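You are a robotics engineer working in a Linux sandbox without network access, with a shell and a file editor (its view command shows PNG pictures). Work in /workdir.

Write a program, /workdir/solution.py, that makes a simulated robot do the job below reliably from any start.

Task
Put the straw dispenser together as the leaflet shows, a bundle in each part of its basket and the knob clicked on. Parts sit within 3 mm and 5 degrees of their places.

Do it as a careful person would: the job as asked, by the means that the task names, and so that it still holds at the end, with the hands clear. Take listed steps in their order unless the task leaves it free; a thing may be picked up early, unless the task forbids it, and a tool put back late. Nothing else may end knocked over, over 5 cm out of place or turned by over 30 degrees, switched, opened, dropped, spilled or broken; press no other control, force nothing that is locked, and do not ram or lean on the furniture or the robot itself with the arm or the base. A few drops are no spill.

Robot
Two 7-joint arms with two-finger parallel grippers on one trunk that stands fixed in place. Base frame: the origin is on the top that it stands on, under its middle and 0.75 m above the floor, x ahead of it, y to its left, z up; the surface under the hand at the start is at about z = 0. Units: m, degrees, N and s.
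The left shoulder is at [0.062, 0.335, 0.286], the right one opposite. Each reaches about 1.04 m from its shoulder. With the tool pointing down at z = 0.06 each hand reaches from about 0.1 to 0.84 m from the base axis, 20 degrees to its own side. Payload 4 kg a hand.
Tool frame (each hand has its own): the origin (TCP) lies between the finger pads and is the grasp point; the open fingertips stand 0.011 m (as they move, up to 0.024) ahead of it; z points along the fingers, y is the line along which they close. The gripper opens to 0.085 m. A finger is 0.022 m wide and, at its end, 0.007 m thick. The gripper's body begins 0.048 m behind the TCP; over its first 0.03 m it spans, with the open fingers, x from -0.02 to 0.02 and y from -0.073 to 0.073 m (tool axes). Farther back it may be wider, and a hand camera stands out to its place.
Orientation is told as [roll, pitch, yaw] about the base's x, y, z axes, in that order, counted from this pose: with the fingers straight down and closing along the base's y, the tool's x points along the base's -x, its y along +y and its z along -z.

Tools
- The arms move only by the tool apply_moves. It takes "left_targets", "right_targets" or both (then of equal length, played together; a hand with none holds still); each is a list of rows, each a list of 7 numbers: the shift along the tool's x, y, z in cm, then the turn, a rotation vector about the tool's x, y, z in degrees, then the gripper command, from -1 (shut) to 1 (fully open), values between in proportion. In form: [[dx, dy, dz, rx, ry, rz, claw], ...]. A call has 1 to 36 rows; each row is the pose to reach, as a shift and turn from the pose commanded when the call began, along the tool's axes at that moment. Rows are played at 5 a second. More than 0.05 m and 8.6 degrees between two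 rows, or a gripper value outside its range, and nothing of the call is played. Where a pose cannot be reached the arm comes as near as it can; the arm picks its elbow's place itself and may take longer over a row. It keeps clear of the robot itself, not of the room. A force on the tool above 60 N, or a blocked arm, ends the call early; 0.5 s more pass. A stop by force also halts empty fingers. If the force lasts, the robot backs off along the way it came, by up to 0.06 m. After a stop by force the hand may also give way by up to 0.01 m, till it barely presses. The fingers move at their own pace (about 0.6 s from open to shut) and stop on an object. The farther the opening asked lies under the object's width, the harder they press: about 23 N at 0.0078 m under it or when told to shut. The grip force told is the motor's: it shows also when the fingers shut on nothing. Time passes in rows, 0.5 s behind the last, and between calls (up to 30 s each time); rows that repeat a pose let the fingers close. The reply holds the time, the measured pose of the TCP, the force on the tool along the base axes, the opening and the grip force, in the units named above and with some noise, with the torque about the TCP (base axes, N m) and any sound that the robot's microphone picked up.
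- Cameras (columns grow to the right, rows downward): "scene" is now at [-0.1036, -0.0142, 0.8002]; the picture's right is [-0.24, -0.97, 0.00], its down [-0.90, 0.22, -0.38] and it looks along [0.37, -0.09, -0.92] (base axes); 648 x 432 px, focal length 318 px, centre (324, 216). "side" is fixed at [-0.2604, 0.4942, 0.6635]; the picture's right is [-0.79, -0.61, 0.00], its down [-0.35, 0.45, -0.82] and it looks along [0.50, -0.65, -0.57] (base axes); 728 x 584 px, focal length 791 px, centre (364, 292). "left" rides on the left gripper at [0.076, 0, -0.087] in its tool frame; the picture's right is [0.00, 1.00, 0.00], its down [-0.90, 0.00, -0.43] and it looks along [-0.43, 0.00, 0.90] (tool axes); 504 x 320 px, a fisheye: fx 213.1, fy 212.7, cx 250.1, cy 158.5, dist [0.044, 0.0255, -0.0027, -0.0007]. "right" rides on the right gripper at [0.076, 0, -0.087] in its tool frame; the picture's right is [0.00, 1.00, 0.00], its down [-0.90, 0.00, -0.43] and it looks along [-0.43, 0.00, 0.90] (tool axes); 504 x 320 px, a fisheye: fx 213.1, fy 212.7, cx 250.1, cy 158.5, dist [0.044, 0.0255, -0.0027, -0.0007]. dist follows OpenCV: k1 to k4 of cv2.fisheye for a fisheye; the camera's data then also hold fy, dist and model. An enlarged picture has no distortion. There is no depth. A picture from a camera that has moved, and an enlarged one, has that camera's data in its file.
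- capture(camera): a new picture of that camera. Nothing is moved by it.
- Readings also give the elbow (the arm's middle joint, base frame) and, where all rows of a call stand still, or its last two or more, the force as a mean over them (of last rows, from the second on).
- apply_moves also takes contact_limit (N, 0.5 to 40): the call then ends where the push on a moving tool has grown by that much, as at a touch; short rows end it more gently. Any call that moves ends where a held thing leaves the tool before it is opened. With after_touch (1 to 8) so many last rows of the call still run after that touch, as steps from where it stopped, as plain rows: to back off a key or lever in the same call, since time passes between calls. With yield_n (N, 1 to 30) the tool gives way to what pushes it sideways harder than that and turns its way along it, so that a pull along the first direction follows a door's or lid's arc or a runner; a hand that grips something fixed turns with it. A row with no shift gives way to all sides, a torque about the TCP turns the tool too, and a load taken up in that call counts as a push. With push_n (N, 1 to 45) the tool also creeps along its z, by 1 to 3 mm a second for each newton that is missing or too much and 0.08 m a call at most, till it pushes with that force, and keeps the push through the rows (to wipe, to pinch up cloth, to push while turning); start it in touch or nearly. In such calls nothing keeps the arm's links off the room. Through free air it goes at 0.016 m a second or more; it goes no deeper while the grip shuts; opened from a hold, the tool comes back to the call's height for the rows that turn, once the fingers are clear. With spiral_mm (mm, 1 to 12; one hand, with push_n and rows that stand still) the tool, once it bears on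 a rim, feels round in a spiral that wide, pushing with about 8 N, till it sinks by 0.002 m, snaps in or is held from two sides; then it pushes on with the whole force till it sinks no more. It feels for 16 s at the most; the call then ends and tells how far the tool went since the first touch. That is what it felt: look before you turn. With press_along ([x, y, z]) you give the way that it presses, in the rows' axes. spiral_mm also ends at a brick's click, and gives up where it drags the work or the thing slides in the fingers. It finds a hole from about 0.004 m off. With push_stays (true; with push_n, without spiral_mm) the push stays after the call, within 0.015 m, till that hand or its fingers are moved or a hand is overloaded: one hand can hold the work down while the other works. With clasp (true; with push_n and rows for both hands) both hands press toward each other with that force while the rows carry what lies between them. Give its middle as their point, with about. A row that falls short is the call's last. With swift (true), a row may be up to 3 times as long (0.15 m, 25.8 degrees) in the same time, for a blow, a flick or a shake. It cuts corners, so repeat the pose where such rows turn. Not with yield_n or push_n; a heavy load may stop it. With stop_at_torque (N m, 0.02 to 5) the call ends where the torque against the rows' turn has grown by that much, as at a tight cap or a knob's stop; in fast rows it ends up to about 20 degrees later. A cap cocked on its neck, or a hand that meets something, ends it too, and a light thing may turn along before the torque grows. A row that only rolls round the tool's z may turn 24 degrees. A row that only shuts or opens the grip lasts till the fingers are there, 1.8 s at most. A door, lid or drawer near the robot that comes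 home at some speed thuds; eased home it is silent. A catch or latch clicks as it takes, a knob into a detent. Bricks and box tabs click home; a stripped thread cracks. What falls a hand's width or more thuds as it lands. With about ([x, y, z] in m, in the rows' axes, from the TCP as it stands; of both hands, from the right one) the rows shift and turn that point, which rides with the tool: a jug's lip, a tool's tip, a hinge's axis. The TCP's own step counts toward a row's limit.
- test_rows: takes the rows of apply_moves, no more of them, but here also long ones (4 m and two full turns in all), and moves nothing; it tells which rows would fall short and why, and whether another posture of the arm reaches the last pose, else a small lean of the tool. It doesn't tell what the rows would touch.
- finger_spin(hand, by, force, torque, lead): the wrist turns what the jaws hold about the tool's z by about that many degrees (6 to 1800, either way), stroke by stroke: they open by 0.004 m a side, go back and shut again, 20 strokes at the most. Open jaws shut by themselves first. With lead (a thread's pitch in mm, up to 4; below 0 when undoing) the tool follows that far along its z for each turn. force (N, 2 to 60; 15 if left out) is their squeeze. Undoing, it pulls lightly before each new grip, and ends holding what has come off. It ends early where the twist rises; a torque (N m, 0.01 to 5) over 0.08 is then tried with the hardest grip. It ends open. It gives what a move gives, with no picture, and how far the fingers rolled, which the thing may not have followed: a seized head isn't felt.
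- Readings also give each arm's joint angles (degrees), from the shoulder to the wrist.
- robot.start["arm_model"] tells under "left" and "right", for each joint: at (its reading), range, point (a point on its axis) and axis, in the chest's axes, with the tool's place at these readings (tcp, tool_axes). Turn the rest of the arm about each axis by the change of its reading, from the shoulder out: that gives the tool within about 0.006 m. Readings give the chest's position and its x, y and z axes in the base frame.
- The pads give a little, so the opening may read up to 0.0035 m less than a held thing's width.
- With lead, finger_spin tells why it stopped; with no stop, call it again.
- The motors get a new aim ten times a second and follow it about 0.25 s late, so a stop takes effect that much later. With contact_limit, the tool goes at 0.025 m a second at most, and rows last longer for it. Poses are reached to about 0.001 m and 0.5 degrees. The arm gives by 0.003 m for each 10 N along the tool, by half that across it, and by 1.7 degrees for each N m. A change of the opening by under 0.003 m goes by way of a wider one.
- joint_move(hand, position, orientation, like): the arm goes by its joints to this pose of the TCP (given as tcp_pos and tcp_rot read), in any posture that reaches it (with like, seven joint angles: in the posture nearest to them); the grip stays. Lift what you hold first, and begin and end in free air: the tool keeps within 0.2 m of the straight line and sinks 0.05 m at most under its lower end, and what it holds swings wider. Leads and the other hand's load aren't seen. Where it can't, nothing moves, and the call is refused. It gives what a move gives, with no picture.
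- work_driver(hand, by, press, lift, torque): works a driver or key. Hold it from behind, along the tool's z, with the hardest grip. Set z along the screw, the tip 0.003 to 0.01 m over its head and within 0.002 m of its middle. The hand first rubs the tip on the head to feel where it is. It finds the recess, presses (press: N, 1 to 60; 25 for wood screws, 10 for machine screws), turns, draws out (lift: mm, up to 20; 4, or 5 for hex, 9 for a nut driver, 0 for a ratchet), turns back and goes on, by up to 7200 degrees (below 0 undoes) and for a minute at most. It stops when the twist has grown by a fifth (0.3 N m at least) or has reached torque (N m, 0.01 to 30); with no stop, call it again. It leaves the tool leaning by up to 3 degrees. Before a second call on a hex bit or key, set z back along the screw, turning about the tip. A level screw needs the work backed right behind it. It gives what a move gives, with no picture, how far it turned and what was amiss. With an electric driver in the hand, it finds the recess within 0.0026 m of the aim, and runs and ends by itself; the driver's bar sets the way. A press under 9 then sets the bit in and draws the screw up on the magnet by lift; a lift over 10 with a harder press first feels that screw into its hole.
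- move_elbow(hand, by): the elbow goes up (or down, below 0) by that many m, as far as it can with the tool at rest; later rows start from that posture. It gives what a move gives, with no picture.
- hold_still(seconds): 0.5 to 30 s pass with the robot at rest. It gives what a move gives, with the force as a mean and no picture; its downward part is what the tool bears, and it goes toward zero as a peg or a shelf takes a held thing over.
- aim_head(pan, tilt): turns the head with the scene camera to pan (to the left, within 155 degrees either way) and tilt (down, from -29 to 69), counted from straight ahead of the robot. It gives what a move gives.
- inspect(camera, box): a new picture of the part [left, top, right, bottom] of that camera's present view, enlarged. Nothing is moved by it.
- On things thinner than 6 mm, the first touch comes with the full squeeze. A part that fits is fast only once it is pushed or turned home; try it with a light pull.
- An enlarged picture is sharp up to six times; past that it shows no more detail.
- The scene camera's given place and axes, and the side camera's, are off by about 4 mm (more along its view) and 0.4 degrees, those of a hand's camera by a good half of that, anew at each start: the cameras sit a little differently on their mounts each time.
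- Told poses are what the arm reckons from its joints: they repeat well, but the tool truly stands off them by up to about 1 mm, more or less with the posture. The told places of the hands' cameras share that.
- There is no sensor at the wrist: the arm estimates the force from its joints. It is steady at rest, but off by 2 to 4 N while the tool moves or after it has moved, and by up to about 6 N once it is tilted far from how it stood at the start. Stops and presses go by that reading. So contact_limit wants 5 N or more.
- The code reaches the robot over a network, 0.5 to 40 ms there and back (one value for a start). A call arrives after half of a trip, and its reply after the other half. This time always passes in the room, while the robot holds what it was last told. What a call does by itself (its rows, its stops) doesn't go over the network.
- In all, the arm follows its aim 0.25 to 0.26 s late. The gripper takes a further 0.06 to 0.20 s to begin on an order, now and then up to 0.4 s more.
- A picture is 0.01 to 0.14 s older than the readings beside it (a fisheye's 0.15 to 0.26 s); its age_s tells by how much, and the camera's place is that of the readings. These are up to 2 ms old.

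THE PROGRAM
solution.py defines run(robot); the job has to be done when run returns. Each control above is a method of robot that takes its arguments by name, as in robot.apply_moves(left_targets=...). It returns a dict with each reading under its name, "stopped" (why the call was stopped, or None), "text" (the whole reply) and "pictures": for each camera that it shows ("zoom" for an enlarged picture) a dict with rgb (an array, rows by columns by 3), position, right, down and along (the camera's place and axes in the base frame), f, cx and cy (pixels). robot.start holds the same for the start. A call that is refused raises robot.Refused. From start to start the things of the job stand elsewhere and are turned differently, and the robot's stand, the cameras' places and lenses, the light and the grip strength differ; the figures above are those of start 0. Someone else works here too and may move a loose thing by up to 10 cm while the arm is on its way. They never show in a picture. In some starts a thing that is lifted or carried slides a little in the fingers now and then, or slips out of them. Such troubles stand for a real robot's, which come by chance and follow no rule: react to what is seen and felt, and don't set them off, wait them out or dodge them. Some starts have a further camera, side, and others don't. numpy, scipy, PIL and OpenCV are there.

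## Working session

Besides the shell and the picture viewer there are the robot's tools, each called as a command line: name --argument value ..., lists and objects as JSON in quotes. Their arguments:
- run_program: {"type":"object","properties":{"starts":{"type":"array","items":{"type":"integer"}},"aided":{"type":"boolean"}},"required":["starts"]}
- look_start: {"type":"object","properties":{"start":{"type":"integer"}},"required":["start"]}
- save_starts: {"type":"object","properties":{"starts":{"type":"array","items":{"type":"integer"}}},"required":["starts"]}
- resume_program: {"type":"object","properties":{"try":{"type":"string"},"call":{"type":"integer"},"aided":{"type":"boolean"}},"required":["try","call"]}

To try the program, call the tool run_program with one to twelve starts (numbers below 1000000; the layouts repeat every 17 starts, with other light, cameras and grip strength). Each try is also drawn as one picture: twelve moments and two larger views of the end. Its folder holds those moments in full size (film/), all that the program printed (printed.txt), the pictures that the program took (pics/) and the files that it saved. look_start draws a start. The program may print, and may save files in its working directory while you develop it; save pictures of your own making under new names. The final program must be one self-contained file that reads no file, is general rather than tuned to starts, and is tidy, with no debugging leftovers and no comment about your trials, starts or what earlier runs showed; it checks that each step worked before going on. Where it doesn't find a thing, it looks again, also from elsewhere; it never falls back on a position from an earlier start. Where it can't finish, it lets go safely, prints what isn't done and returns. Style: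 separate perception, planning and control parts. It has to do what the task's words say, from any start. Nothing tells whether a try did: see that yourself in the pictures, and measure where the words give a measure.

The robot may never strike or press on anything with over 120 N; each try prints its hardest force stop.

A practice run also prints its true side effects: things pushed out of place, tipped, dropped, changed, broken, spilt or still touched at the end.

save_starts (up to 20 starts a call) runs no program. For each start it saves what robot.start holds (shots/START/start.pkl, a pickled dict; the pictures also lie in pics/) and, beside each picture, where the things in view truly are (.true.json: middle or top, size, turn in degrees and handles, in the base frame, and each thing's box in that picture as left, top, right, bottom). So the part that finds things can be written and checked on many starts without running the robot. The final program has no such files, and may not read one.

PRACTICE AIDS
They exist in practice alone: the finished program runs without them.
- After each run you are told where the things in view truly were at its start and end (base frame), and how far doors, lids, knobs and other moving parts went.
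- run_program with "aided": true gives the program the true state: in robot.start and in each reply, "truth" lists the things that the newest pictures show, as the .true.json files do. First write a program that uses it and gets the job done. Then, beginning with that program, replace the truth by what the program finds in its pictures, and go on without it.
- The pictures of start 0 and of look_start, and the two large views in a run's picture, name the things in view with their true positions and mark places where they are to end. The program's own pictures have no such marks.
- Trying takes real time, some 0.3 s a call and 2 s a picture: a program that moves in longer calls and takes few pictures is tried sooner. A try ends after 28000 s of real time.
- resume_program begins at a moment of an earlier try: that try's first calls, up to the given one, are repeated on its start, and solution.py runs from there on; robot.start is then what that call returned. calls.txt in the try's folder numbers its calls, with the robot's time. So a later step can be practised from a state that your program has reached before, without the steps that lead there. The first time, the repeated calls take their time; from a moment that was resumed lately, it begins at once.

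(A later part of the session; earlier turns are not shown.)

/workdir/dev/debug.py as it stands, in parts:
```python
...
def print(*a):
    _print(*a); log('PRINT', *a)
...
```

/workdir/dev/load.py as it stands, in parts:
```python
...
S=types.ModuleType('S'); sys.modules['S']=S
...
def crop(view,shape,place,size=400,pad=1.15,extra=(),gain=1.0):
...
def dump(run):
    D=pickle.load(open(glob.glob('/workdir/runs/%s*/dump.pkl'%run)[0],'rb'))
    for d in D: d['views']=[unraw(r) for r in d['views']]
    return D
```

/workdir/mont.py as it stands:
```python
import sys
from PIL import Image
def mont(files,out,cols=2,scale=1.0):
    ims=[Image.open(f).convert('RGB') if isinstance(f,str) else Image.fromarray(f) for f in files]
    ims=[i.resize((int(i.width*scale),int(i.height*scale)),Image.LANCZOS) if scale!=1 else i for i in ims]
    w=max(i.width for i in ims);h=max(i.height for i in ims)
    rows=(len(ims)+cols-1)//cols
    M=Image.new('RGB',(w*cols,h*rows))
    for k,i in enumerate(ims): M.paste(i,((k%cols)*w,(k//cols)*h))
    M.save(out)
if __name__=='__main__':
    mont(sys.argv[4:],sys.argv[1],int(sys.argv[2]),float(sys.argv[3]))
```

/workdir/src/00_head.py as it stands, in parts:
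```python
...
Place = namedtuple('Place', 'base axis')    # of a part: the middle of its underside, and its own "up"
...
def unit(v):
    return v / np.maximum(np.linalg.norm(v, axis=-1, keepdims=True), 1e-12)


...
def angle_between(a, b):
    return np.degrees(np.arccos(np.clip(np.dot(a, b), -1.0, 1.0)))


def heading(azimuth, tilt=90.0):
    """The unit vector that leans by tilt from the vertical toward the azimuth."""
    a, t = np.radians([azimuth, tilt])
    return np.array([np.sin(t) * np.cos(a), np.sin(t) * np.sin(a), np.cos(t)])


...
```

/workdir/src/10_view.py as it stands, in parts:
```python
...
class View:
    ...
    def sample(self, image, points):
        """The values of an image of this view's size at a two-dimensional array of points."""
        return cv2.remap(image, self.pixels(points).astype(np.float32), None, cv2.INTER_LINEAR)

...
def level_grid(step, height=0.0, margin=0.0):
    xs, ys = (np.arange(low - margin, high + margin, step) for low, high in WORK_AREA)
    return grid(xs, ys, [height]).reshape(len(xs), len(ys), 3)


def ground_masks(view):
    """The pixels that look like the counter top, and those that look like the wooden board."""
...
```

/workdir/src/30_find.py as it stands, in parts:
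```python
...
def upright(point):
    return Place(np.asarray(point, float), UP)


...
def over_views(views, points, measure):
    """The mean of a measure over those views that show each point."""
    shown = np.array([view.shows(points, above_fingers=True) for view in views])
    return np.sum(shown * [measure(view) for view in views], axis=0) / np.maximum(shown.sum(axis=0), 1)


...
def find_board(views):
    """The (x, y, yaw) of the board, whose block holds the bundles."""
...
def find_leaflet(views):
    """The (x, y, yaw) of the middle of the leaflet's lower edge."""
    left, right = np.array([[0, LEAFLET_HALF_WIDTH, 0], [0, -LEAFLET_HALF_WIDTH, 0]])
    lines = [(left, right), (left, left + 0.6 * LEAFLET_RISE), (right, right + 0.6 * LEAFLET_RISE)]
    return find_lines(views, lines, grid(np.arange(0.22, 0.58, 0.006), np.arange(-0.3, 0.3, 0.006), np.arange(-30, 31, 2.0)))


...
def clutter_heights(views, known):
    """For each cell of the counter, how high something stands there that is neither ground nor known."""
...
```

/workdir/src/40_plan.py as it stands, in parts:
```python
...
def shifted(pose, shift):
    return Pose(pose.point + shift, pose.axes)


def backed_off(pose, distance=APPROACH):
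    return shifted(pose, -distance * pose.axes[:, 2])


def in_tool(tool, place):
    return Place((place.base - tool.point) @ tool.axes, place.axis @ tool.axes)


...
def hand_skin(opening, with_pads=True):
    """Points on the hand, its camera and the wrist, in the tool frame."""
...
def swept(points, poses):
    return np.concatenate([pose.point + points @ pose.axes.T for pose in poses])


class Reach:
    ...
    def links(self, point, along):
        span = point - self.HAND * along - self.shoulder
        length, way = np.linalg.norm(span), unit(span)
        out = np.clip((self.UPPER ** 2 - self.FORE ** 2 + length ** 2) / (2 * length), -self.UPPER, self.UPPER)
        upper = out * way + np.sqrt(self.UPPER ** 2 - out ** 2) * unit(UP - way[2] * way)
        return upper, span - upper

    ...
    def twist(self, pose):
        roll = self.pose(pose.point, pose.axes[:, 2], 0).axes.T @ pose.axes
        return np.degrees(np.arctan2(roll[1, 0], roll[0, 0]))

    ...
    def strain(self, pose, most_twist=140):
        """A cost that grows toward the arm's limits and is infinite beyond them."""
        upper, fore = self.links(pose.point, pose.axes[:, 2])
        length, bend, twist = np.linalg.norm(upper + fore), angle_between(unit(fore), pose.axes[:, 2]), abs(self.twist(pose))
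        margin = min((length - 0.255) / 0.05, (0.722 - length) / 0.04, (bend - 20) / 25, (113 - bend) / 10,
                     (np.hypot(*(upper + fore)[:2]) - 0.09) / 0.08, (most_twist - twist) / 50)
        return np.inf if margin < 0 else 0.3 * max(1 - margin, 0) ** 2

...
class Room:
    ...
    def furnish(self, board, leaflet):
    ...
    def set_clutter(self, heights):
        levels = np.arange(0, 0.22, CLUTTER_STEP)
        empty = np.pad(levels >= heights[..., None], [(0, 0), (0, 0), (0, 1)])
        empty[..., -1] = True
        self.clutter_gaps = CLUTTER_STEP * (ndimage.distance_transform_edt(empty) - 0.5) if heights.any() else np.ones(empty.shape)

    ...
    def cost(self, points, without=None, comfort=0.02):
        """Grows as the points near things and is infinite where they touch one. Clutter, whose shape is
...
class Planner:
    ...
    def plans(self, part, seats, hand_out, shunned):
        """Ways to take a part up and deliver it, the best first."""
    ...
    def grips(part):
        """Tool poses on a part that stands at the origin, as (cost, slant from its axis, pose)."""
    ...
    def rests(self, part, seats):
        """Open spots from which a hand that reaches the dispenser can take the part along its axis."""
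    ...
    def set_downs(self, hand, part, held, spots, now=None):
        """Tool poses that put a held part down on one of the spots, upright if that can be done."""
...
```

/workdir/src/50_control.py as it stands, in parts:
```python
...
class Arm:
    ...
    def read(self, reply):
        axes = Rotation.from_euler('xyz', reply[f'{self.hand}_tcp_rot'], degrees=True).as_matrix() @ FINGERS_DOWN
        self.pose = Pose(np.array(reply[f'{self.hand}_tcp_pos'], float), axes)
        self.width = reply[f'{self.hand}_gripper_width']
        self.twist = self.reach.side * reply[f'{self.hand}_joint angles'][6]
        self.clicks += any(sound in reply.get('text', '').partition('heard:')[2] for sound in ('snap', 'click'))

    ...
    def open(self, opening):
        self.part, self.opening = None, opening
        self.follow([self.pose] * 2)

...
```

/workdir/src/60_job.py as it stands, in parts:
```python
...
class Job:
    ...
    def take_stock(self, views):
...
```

```bash
cd /workdir; grep -vE "   (joint|apply)|ELBOW" runs/015_start3/log.txt | grep -E "basket|knob|test" | grep -v "survey basket \[35" | cut -c1-150 | awk '{ if ($5=="test") {c++; if (c%12!=1) next} print }' | head -90; tail -1 runs/015_start3/log.txt
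```

```text
  66  36  32  147 survey basket [160.7 273.0 75.7] tilt 0.4 (err [1.7 2.0 -0.3] tilt 0) 0.60
  66  36  32  147 survey knob [522.6 346.2 12.0] tilt 62.0 (err [87.6 294.2 0.0] tilt 90) 0.36
 145  77  35  239 PRINT basket: the robot refused a move (it found no way there; nothing moved).
 189 101 110  368 survey basket [248.5 -352.2 15.3] tilt 96.3 (err [89.5 -623.2 -60.7] tilt 0) 0.27
 189 101 110  368 survey knob [433.8 48.5 11.2] tilt 9.7 (err [-1.2 -3.5 -0.8] tilt 90) 0.29
 226 107 111  404 pin basket [251.4 -363.2 13.0] tilt 99.1 (err [92.4 -634.2 -63.0] tilt 0) 0.24 2
 226 107 111  404 PRINT basket: it is not where it was seen.
 260 129 165  503 survey basket [445.7 235.8 30.5] tilt 94.7 (err [286.7 -35.2 -45.5] tilt 0) 0.28
 260 129 165  503 survey knob [436.5 50.3 8.2] tilt 9.2 (err [1.5 -1.7 -3.8] tilt 90) 0.33
 298 136 166  536 pin basket [442.6 239.5 26.5] tilt 99.8 (err [283.6 -31.5 -49.5] tilt 0) 0.25 2
 298 136 166  536 PRINT basket: it is not where it was seen.
 335 159 218  622 survey basket [165.3 261.7 76.0] tilt 15.6 (err [6.3 -9.3 0.0] tilt 0) 0.46
 335 159 218  622 survey knob [435.4 49.5 9.0] tilt 110.0 (err [0.4 -2.5 -3.0] tilt 90) 0.36
 374 166 219  660 pin basket [158.4 272.3 78.5] tilt 0.0 (err [-0.6 1.3 2.5] tilt 0) 0.75 2
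 374 167 219  662 plan basket right direct tilt 0 twist 66 slant 0 cost 0.62 to [358.7 -187.2 159.9]
 382 170 220  671 pick basket [158.3 271.3 78.5] tilt 0.0 (err [-0.7 0.3 2.5] tilt 0) 0.67 moved [-0.1 -1.0 0.0]
 390 176 220  681 grip basket 5.9
 399 182 221  701 held basket [300.7 -139.0 117.5] tilt 0.2 (err [-0.3 -0.0 1.5] tilt 0) 0.72 moved [0.8 0.2 1.2] 0.0
 402 186 221  710 held basket [358.9 -187.4 221.3] tilt 0.2 (err [-0.1 -0.4 1.3] tilt 0) 0.72 moved [-0.0 -0.2 0.1] 0.0
 426 201 222  759 pin basket [358.6 -188.2 89.5] tilt 0.0 (err [-0.4 -1.2 1.5] tilt 0) 0.55 2
 426 201 222  759 CHECK basket True
 650 353 243 1145 pin knob [433.5 50.7 4.2] tilt 79.8 (err [-1.5 -1.3 -7.8] tilt 90) 0.35 2
 655 359 244 1154 pin knob [433.3 50.8 7.1] tilt 78.1 (err [-1.7 -1.2 -4.9] tilt 90) 0.23 4
 655 359 244 1154 PRINT knob: it is not where it was seen.
 704 385 250 1224 survey basket [361.2 -188.1 88.0] tilt 0.0 (err [2.2 -1.1 0.0] tilt 0) 0.16
 704 385 250 1224 survey knob [428.6 367.8 10.9] tilt 121.1 (err [-6.4 315.8 -1.1] tilt 90) 0.27
 720 392 251 1241 pin knob [427.1 369.8 4.8] tilt 93.3 (err [-7.9 317.8 -7.2] tilt 90) 0.34 2
 725 398 252 1247 pin knob [427.6 370.6 8.3] tilt 96.0 (err [-7.4 318.6 -3.7] tilt 90) 0.23 4
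 725 398 252 1247 PRINT knob: it is not where it was seen.
 756 419 256 1286 survey basket [360.0 -186.7 88.0] tilt 0.0 (err [1.0 0.3 0.0] tilt 0) 0.16
 756 419 256 1286 survey knob [424.9 50.1 12.6] tilt 89.0 (err [-10.1 -1.9 0.6] tilt 90) 0.24
 765 425 256 1296 pin knob [433.1 51.7 14.1] tilt 90.1 (err [-1.9 -0.3 2.1] tilt 90) 0.48 2
 773 432 257 1306 pin knob [433.2 51.7 14.4] tilt 90.8 (err [-1.8 -0.3 2.4] tilt 90) 0.37 4
 773 433 273 1332 plan knob right staged tilt 44 twist -16 slant 135 cost 0.11 to [240.0 -190.5 30.1]
 796 436 273 1339 pick knob [431.5 51.0 12.6] tilt 90.8 (err [-3.5 -1.0 0.6] tilt 90) 0.59 moved [-1.7 -0.7 -1.8]
 805 442 273 1346 PRINT knob: the fingers did not close on the knob.
 848 467 276 1403 survey knob [523.9 345.1 12.1] tilt 119.1 (err [80.9 281.1 0.1] tilt 90) 0.39
 859 474 277 1416 pin knob [520.2 345.4 10.5] tilt 75.7 (err [77.2 281.4 -1.5] tilt 90) 0.36 2
 866 480 278 1426 pin knob [521.1 347.2 9.3] tilt 91.2 (err [78.1 283.2 -2.7] tilt 90) 0.24 4
 866 480 278 1426 PRINT knob: it is not where it was seen.
 912 504 284 1492 survey basket [360.8 -188.1 88.0] tilt 0.0 (err [1.8 -1.1 0.0] tilt 0) 0.17
 912 504 284 1492 survey knob [429.0 368.2 10.5] tilt 121.2 (err [-14.0 304.2 -1.5] tilt 90) 0.26
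 928 511 285 1511 pin knob [426.6 369.1 9.1] tilt 86.4 (err [-16.4 305.1 -2.9] tilt 90) 0.29 2
 928 511 285 1511 PRINT knob: it is not where it was seen.
 961 532 289 1559 survey basket [360.1 -186.7 88.0] tilt 0.0 (err [1.1 0.3 0.0] tilt 0) 0.16
 961 532 289 1559 survey knob [442.2 62.4 12.8] tilt 89.0 (err [-0.8 -1.6 0.8] tilt 90) 0.26
 970 538 289 1571 pin knob [441.7 61.5 13.7] tilt 90.2 (err [-1.3 -2.5 1.7] tilt 90) 0.54 2
 980 545 290 1585 pin knob [441.9 62.2 15.1] tilt 91.3 (err [-1.1 -1.8 3.1] tilt 90) 0.40 4
 999 548 303 1615 plan knob left staged tilt 44 twist 20 slant 135 cost 0.00 to [220.5 -150.0 30.1]
1007 551 303 1625 pick knob [440.2 63.4 14.0] tilt 91.3 (err [-2.8 -0.6 2.0] tilt 90) 0.59 moved [-1.7 1.2 -1.1]
1016 557 303 1635 PRINT knob: the fingers did not close on the knob.
1061 583 306 1702 survey knob [448.1 68.7 10.2] tilt 85.9 (err [1.1 -1.3 -1.8] tilt 90) 0.44
1069 589 307 1713 pin knob [445.9 68.6 13.7] tilt 91.6 (err [-1.1 -1.4 1.7] tilt 90) 0.48 2
1078 596 307 1728 pin knob [446.6 69.0 12.9] tilt 88.5 (err [-0.4 -1.0 0.9] tilt 90) 0.35 4
1099 599 322 1762 plan knob left staged tilt 35 twist 62 slant 120 cost 0.20 to [225.8 -210.0 34.2]
1112 603 322 1776 pick knob [446.9 71.2 13.7] tilt 88.5 (err [-0.1 1.2 1.7] tilt 90) 0.57 moved [0.4 2.3 0.9]
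1118 607 322 1783 grip knob 22.8
1124 611 323 1794 held knob [239.8 -210.2 46.6] tilt 92.1 (err [-1.2 0.8 2.6] tilt 92) 0.68 moved [0.4 -0.0 -1.2] 2.4
1137 621 323 1812 pin knob [240.7 -211.3 14.0] tilt 91.3 (err [-0.3 -0.3 2.0] tilt 90) 0.55 2
1142 627 324 1819 pin knob [241.1 -211.3 14.7] tilt 90.7 (err [0.1 -0.3 2.7] tilt 90) 0.45 4
1142 628 335 1840 plan knob left staged tilt 29 twist 62 slant 120 cost 0.00 to [227.3 -210.0 31.6]
1159 631 336 1848 pick knob [240.1 -210.1 14.2] tilt 90.7 (err [-0.9 0.9 2.2] tilt 90) 0.70 moved [-1.0 1.2 -0.6]
1168 637 336 1856 grip knob 22.8
1172 641 336 1864 held knob [239.2 -209.9 47.3] tilt 90.2 (err [-0.8 0.1 2.3] tilt 89) 0.63 moved [-0.1 -0.0 -0.5] 0.0
1185 651 337 1884 pin knob [241.9 -214.2 14.3] tilt 90.8 (err [0.9 -0.2 2.3] tilt 90) 0.54 2
1191 657 337 1893 pin knob [242.0 -214.8 14.0] tilt 90.9 (err [1.0 -0.8 2.0] tilt 90) 0.41 4
1191 658 348 1913 plan knob left staged tilt 29 twist 63 slant 120 cost 0.00 to [227.3 -210.0 31.6]
1207 660 348 1919 pick knob [241.7 -213.4 13.8] tilt 90.9 (err [0.7 0.6 1.8] tilt 90) 0.71 moved [-0.3 1.4 -0.2]
1216 666 348 1928 grip knob 23.8
1219 670 349 1937 held knob [239.5 -209.4 47.3] tilt 90.0 (err [-0.5 0.6 2.3] tilt 89) 0.65 moved [0.7 0.1 -1.0] 0.0
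1232 680 349 1956 pin knob [243.1 -210.5 13.2] tilt 86.1 (err [3.1 0.5 1.2] tilt 90) 0.49 2
1238 686 350 1966 pin knob [240.9 -209.9 12.0] tilt 92.0 (err [0.9 1.1 -0.0] tilt 90) 0.33 4
1238 687 358 1982 plan knob left staged tilt 28 twist 64 slant 120 cost 0.00 to [227.3 -210.0 31.6]
1252 689 359 1988 pick knob [241.9 -210.7 12.7] tilt 92.0 (err [1.9 0.3 0.7] tilt 90) 0.64 moved [1.0 -0.8 0.5]
1260 695 359 1997 grip knob 24.1
1264 699 359 2006 held knob [237.3 -208.6 49.3] tilt 88.0 (err [-0.7 0.4 2.3] tilt 88) 0.67 moved [1.5 1.3 -2.5] 2.1
1271 703 359 2016 PRINT knob: it could not be stood up.
1282 707 359 2028 PRINT Not done: knob
1282 707 359 2028 END {'apply_moves': (356, 1113), 'joint_move': (31, 154), 'aim_head': (1, 1), 'hold_still': (10, 12), 'capture': (10, 9), 'inspect':
1282 707 359 2028 END {'apply_moves': (356, 1113), 'joint_move': (31, 154), 'aim_head': (1, 1), 'hold_still': (10, 12), 'capture': (10, 9), 'inspect': (207, 232), 'test_rows': (91, 135)}
```

```bash
cd /workdir; cat > tmp/t4.py <<'E'
exec(open('/workdir/dev/load.py').read())
D=dump('015_start3')
Sv=[d for d in D if d['tag']=='survey']
a=cv2.resize(Sv[0]['views'][0].rgb,(900,600),interpolation=cv2.INTER_AREA); b=cv2.resize(Sv[1]['views'][0].rgb,(900,600),interpolation=cv2.INTER_AREA)
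ims=[]
for d in D:
    if d['tag']=='pin' and d['call'] in (359,432,627):
        for v in d['views']: ims.append(crop(v,S.KNOB,S.Place(*d['place']),300,1.7,gain=1.6))
rows=np.vstack([np.hstack(ims[:6]),np.hstack(ims[6:12])])
cv2.imwrite('/workdir/tmp/a.png',np.vstack([np.hstack([a,b]),rows])[...,::-1])
E
python3 tmp/t4.py
```

```text
(no output)
```

View /workdir/tmp/a.png

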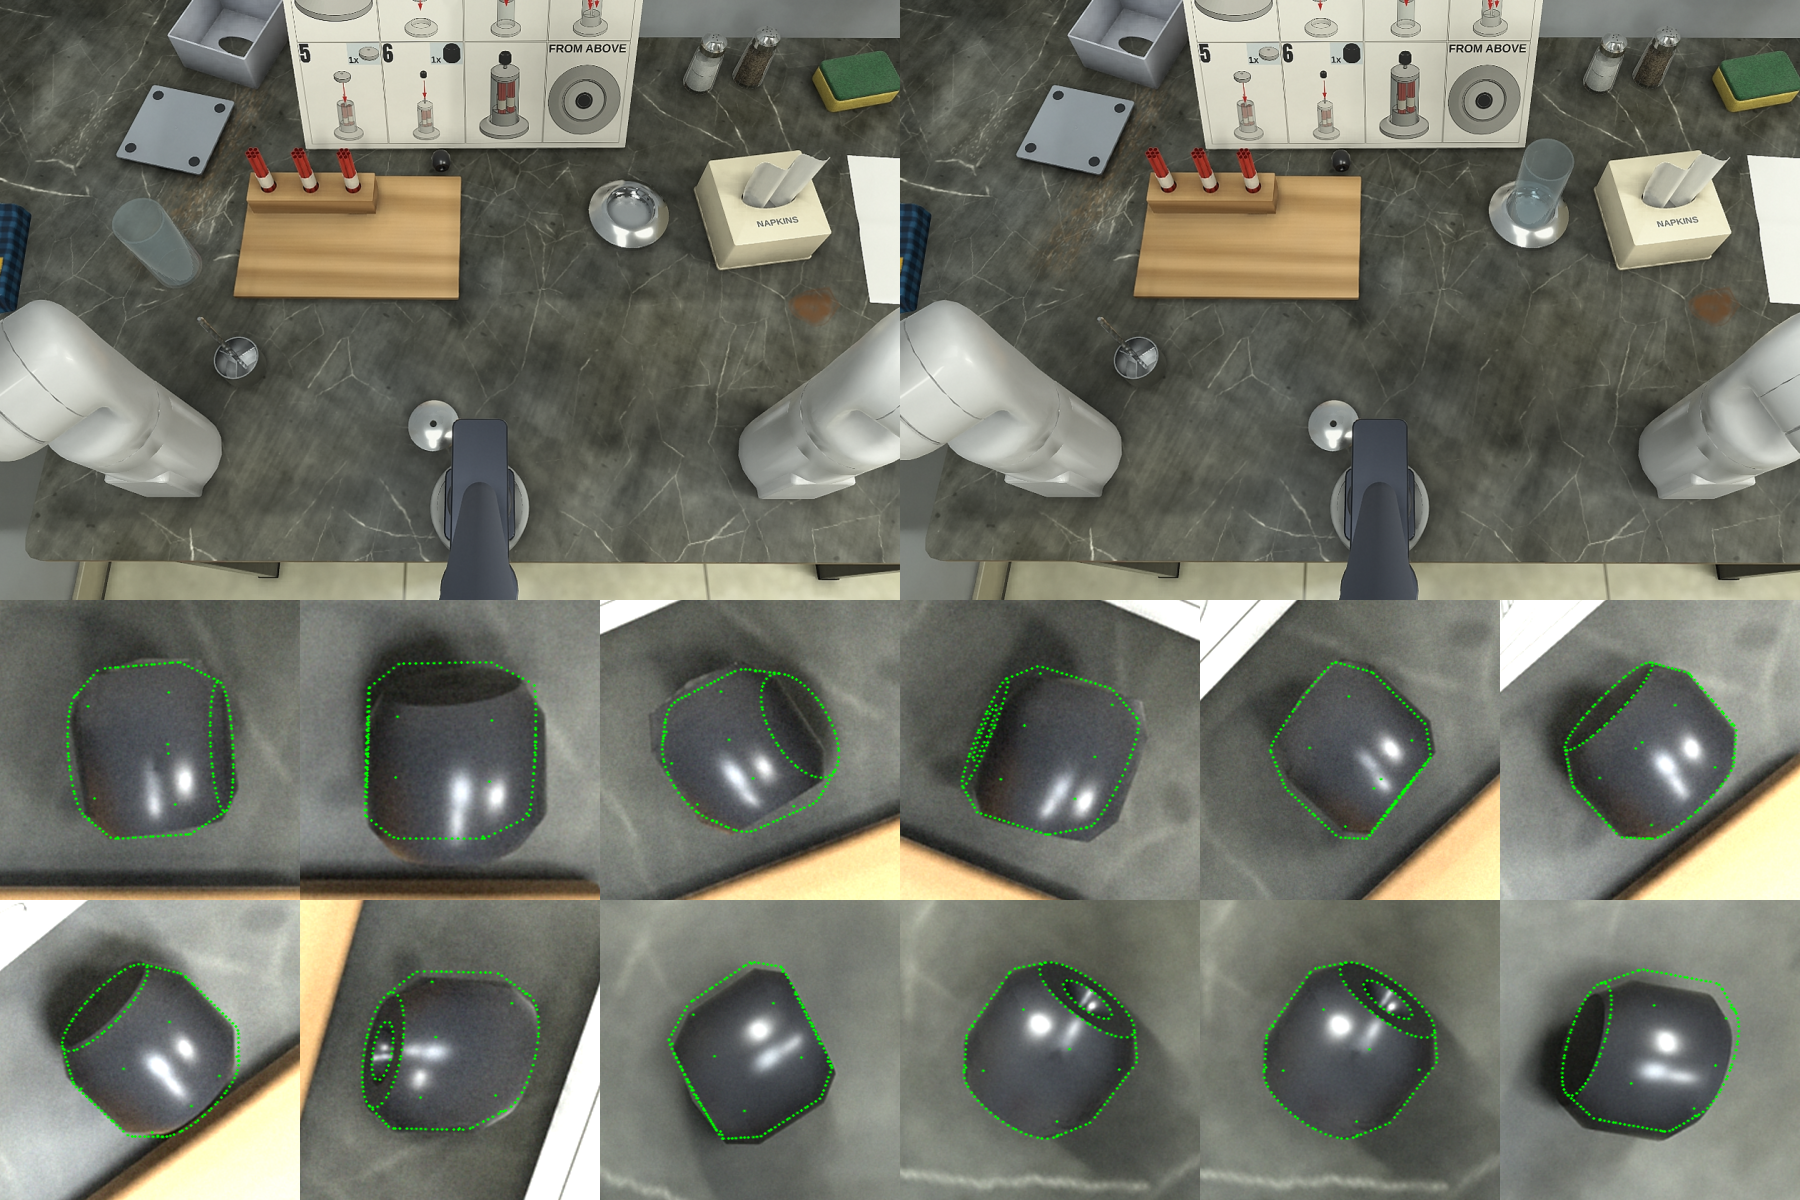

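```bash
cd /workdir; for r in 015_start3 015_start7 015_start15; do echo $r; grep -E "sight_disp|pin (jar|basket|lid|bundle)|plan|   joint" runs/$r/log.txt | awk '/joint/{h=($6=="l")?"R":"L"; next} {print h, $0}' | sed -E 's/ +/ /g; s/\[[^]]*\] tilt [0-9.]* //; s/moved.*//' | cut -d' ' -f1,6-13 | grep -v plan | head -24 | paste - - ; done
cat > tmp/t5.py <<'E'
exec(open('/workdir/dev/load.py').read())
import types
def offline(run,k=0,start=0):
    D=[d for d in dump(run) if d['tag']=='survey']
    job=S.Job(types.SimpleNamespace(start=pickle.load(open('/workdir/shots/%d/start.pkl'%start,'rb'))))
    job.take_stock(D[k]['views']); return job
job=offline('015_start0',4)
pickle.dump(dict(parts=[tuple(p.place) if p.place else None for p in job.parts],foot=tuple(job.room.foot)),open('/workdir/tmp/p.pkl','wb'))
P=job.planner; part=job.parts[0]; print(part.place)
seats=job.seats(part)
spots=P.rests(part,seats); print([(round(c,2),s[:2]) for c,s in spots])
for i,(c,slant,g) in enumerate(P.grips(part)):
    held=S.in_tool(g,S.upright([0,0,0]))
    if slant in (45,60) and i%3==1:
        print(i,'%.2f'%c,slant,g.point*1000,[ '%s %.2f'%(h,next(P.set_downs(h,part,held,spots),(9,0))[0]) for h in S.HANDS])
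E
python3 tmp/t5.py
```

```text
015_start3
L pin jar (err [0.8 1.1 1.9] tilt 0)	L sight_dispenser foot (err [1.3 0.5 2.1] tilt 0)
L pin jar (err [2.9 0.1 2.2] tilt 0)	R pin basket (err [92.4 -634.2 -63.0] tilt 0)
L pin basket (err [283.6 -31.5 -49.5] tilt 0)	R pin basket (err [-0.6 1.3 2.5] tilt 0)
R sight_dispenser rim (err [-0.1 -1.5 59.6] tilt 0)	R pin basket (err [-0.4 -1.2 1.5] tilt 0)
L pin bundle (err [0.6 1.2 1.4] tilt 0)	L sight_dispenser rim (err [0.6 1.1 60.6] tilt 0)
L sight_dispenser rim (err [0.7 1.1 60.7] tilt 0)	R pin bundle (err [-0.9 -0.4 0.4] tilt 0)
R sight_dispenser rim (err [-0.3 0.4 59.5] tilt 0)	R sight_dispenser rim (err [-0.6 0.6 59.4] tilt 0)
R pin bundle (err [0.2 -0.2 0.6] tilt 0)	R sight_dispenser rim (err [-1.6 -0.5 59.8] tilt 0)
R sight_dispenser rim (err [-0.7 -0.6 59.5] tilt 0)	R pin lid (err [-0.4 0.1 2.0] tilt 0)
R sight_dispenser rim (err [-0.3 -0.8 59.4] tilt 0)	R pin lid (err [-0.1 -1.0 1.9] tilt 0)
015_start7
R pin jar (err [0.2 -0.4 0.4] tilt 9)	L sight_dispenser foot (err [-1.0 -0.8 1.6] tilt 0)
L pin jar (err [-0.8 -0.5 0.8] tilt 0)	L pin basket (err [-0.5 -0.2 1.0] tilt 0)
L sight_dispenser rim (err [-1.0 -0.8 59.6] tilt 0)	L pin basket (err [-0.7 -0.1 1.4] tilt 0)
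R pin bundle (err [0.1 -0.8 0.9] tilt 0)	R sight_dispenser rim (err [0.4 -1.1 58.8] tilt 0)
R sight_dispenser rim (err [0.4 -0.5 59.4] tilt 0)	R pin bundle (err [1.1 -0.6 0.9] tilt 0)
R sight_dispenser rim (err [0.5 -0.4 59.7] tilt 0)	R sight_dispenser rim (err [0.4 -0.2 59.2] tilt 0)
R pin bundle (err [1.0 -0.6 0.8] tilt 0)	R sight_dispenser rim (err [0.7 -0.7 59.2] tilt 0)
R sight_dispenser rim (err [-0.1 -0.6 59.4] tilt 0)	R pin lid (err [0.8 -1.5 1.3] tilt 0)
R sight_dispenser rim (err [1.0 -0.8 59.4] tilt 0)	R pin lid (err [1.2 -0.9 1.5] tilt 0)
L sight_dispenser lid (err [-0.7 -0.5 2.0] tilt 0)	
015_start15
L pin jar (err [0.5 -0.7 -1.3] tilt 0)	L sight_dispenser foot (err [0.1 -0.8 -1.1] tilt 0)
L pin jar (err [-0.2 0.2 -1.5] tilt 0)	R pin basket (err [0.0 1.1 -1.6] tilt 12)
L sight_dispenser rim (err [-0.1 0.1 57.3] tilt 0)	L pin basket (err [0.4 -0.8 -2.1] tilt 0)
R pin bundle (err [-0.2 0.8 -2.6] tilt 0)	R sight_dispenser rim (err [-0.8 0.3 56.8] tilt 0)
L sight_dispenser rim (err [-0.1 -0.4 57.0] tilt 0)	L pin bundle (err [-0.2 0.2 -0.8] tilt 0)
L sight_dispenser rim (err [-0.3 -0.4 56.6] tilt 0)	L sight_dispenser rim (err [-0.2 -0.5 57.2] tilt 0)
R pin bundle (err [-0.3 0.9 -1.5] tilt 0)	R sight_dispenser rim (err [-0.6 0.6 56.5] tilt 0)
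L sight_dispenser rim (err [-0.1 -0.5 57.3] tilt 0)	L pin lid (err [-0.2 -0.4 -0.5] tilt 0)
L sight_dispenser rim (err [-0.1 -0.9 57.3] tilt 0)	L pin lid (err [0.6 -0.8 -0.7] tilt 0)
L sight_dispenser lid (err [0.7 -0.6 -0.7] tilt 0)	
Place(base=array([ 0.24, -0.13,  0.03]), axis=array([-0.5 , -0.86,  0.01]))
[(0.06, array([ 0.21, -0.27])), (0.07, array([ 0.21, -0.18])), (0.07, array([ 0.21, -0.15])), (0.07, array([ 0.21, -0.3 ])), (0.07, array([ 0.18, -0.21])), (0.08, array([ 0.18, -0.24])), (0.08, array([ 0.18, -0.18])), (0.08, array([ 0.21, -0.12])), (0.08, array([ 0.18, -0.27])), (0.08, array([ 0.18, -0.15])), (0.08, array([ 0.18, -0.3 ])), (0.09, array([ 0.15, -0.21])), (0.09, array([ 0.18, -0.12])), (0.09, array([ 0.24, -0.3 ])), (0.09, array([ 0.15, -0.18])), (0.1, array([ 0.15, -0.15])), (0.11, array([ 0.12, -0.21])), (0.11, array([ 0.21, -0.24])), (0.11, array([ 0.12, -0.18])), (0.11, array([ 0.12, -0.15]))]
31 0.43 45 [12.3  0.  92.3] ['left 0.25', 'right 9.00']
34 0.45 45 [  8.76   0.   103.76] ['left 0.24', 'right 9.00']
37 0.35 45 [-8.76  0.   88.76] ['left 0.06', 'right 0.06']
40 0.35 45 [-3.81  0.   98.81] ['left 0.06', 'right 0.06']
43 0.37 60 [ 4.67  0.   82.69] ['left 0.42', 'right 9.00']
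46 0.42 60 [ 4.67  0.   67.69] ['left 0.44', 'right 9.00']
49 0.47 60 [ 4.67  0.   97.69] ['left 0.38', 'right 9.00']
52 0.52 60 [ 4.67  0.   42.69] ['left 0.54', 'right 9.00']
55 0.37 60 [-4.67  0.   82.69] ['left 0.06', 'right 0.06']
58 0.42 60 [-4.67  0.   67.69] ['left 0.06', 'right 0.06']
61 0.47 60 [-4.67  0.   97.69] ['left 0.06', 'right 0.06']
64 0.52 60 [-4.67  0.   42.69] ['left 9.00', 'right 9.00']
```

```bash
cd /workdir; cat >> dev/load.py <<'E'
def offline(run,k=0,start=0):
    """a Job whose room comes from survey k of a run (cached)"""
    import os
    job=S.Job(types.SimpleNamespace(start=pickle.load(open('/workdir/shots/%d/start.pkl'%start,'rb'))))
    f='/workdir/tmp/room_%s_%d.pkl'%(run,k)
    if not os.path.exists(f):
        V=[d for d in dump(run) if d['tag']=='survey'][k]['views']; job.take_stock(V)
        H=S.clutter_heights(V,S.partial(job.room.taken,margin=0.012))
        pickle.dump(dict(parts=[tuple(p.place) if p.place else None for p in job.parts],foot=tuple(job.room.foot),board=S.find_board(V),leaflet=S.find_leaflet(V),H=H),open(f,'wb'))
    o=pickle.load(open(f,'rb')); job.room.furnish(o['board'],o['leaflet']); job.room.set_clutter(o['H']); job.room.foot=S.Place(*o['foot'])
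    for p,q in zip(job.parts,o['parts']): p.place=S.Place(*q) if q else None
    job.H=o['H']; job.empty=[job.room.foot.base+0.013*S.heading(a) for a in (0,120,240)]
    return job
E
cat > tmp/t5.py <<'E'
exec(open('/workdir/dev/load.py').read())
job=offline('015_start0',0); P=job.planner; part=job.parts[0]; print(part.place)
t=time.time(); plan=next(P.plans(part,job.seats(part),'left',[])); print(time.time()-t,plan.hand,plan.grasp.point,plan.grasp.axes[:,2])
R=P.reach[plan.hand]; g=S.backed_off(plan.grasp)
for z in (g.point[2],0.12,0.19,0.25,0.3):
    p=S.shifted(g,(z-g.point[2])*S.UP); u,f=R.links(p.point,p.axes[:,2])
    print('z %.2f strain %.2f len %.3f bend %.0f twist %.0f'%(z,R.strain(p,200),np.linalg.norm(u+f),S.angle_between(S.unit(f),p.axes[:,2]),R.twist(p)),job.room.cost(S.swept(S.hand_skin(.074),[p]),part,0.03))
img=np.uint8(np.clip(job.H/0.16*255,0,255))[::-1,::-1]; img=cv2.resize(img,None,fx=8,fy=8,interpolation=cv2.INTER_NEAREST)
V=[d for d in dump('015_start0') if d['tag']=='survey'][0]['views'][0]
top=V.sample(V.rgb,S.level_grid(0.00125))[::-1,::-1][:img.shape[0],:img.shape[1]]; img=img[:top.shape[0],:top.shape[1]]
cv2.imwrite('/workdir/tmp/a.png',np.hstack([top[...,::-1],cv2.cvtColor(img,cv2.COLOR_GRAY2BGR)]))
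E
python3 tmp/t5.py
```

```text
Place(base=array([ 0.39, -0.21,  0.03]), axis=array([-0.07,  1.  , -0.  ]))
12.96214246749878 left [ 0.39 -0.12  0.04] [ 0.03 -0.5  -0.86]
z 0.09 strain 0.23 len 0.417 bend 23 twist 106 0.0008333333333333274
z 0.12 strain 0.19 len 0.423 bend 25 twist 97 0.0008333333333333274
z 0.19 strain 0.07 len 0.445 bend 33 twist 78 0.0001388888888888842
z 0.25 strain 0.01 len 0.471 bend 41 twist 67 0.0001388888888888842
z 0.30 strain 0.00 len 0.497 bend 49 twist 61 0.0001388888888888842
```

View /workdir/tmp/a.png

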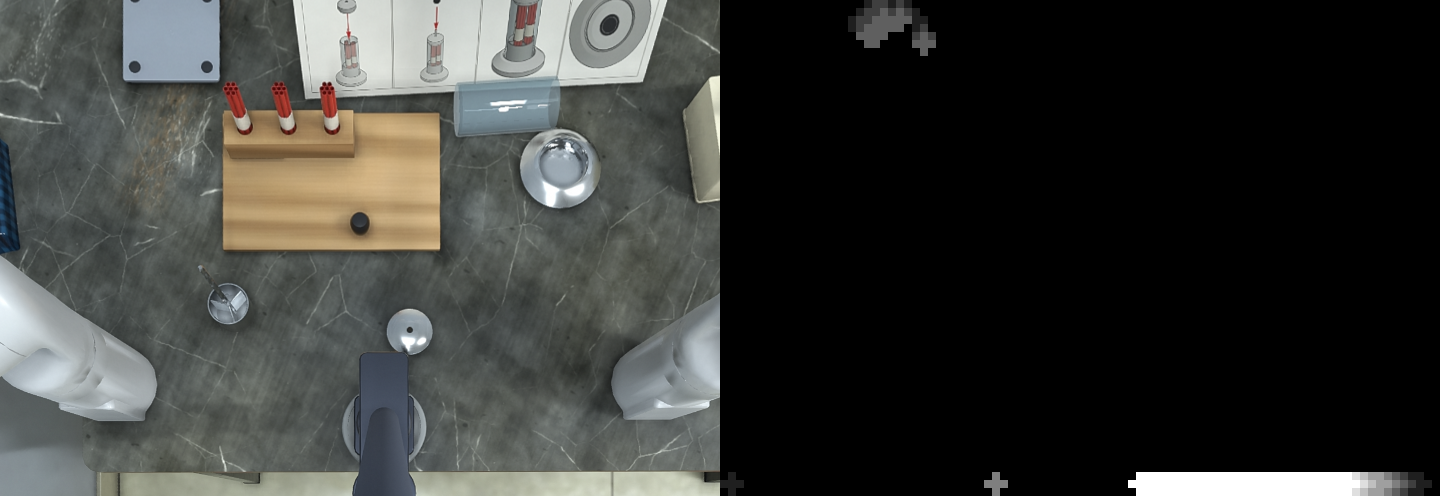

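```bash
cd /workdir; cat > tmp/t6.py <<'E'
exec(open('/workdir/dev/load.py').read())
rows=[]
for run in ('015_start3','015_start7'):
    job=offline(run,0)
    img=np.uint8(np.clip(job.H/0.16*255,0,255))[::-1,::-1]; img=cv2.resize(img,None,fx=5,fy=5,interpolation=cv2.INTER_NEAREST)
    V=[d for d in dump(run) if d['tag']=='survey'][0]['views']
    G=S.level_grid(0.002); top=V[0].sample(V[0].rgb,G)[::-1,::-1][:img.shape[0],:img.shape[1]]; img=img[:top.shape[0],:top.shape[1]]
    st=S.over_views(V,G,lambda v:v.sample(np.float32(~np.logical_or(*S.ground_masks(v))),G))[::-1,::-1][:img.shape[0],:img.shape[1]]
    m=S.ground_masks(V[0]); m=V[0].sample(np.uint8(np.dstack([m[0],m[1],m[0]*0]))*255,G)[::-1,::-1][:img.shape[0],:img.shape[1]]
    rows.append(np.hstack([top[...,::-1],m,cv2.cvtColor(np.uint8(st*255),cv2.COLOR_GRAY2BGR),cv2.cvtColor(img,cv2.COLOR_GRAY2BGR)]))
cv2.imwrite('/workdir/tmp/a.png',np.vstack(rows))
E
python3 tmp/t6.py
```

```text
(no output)
```

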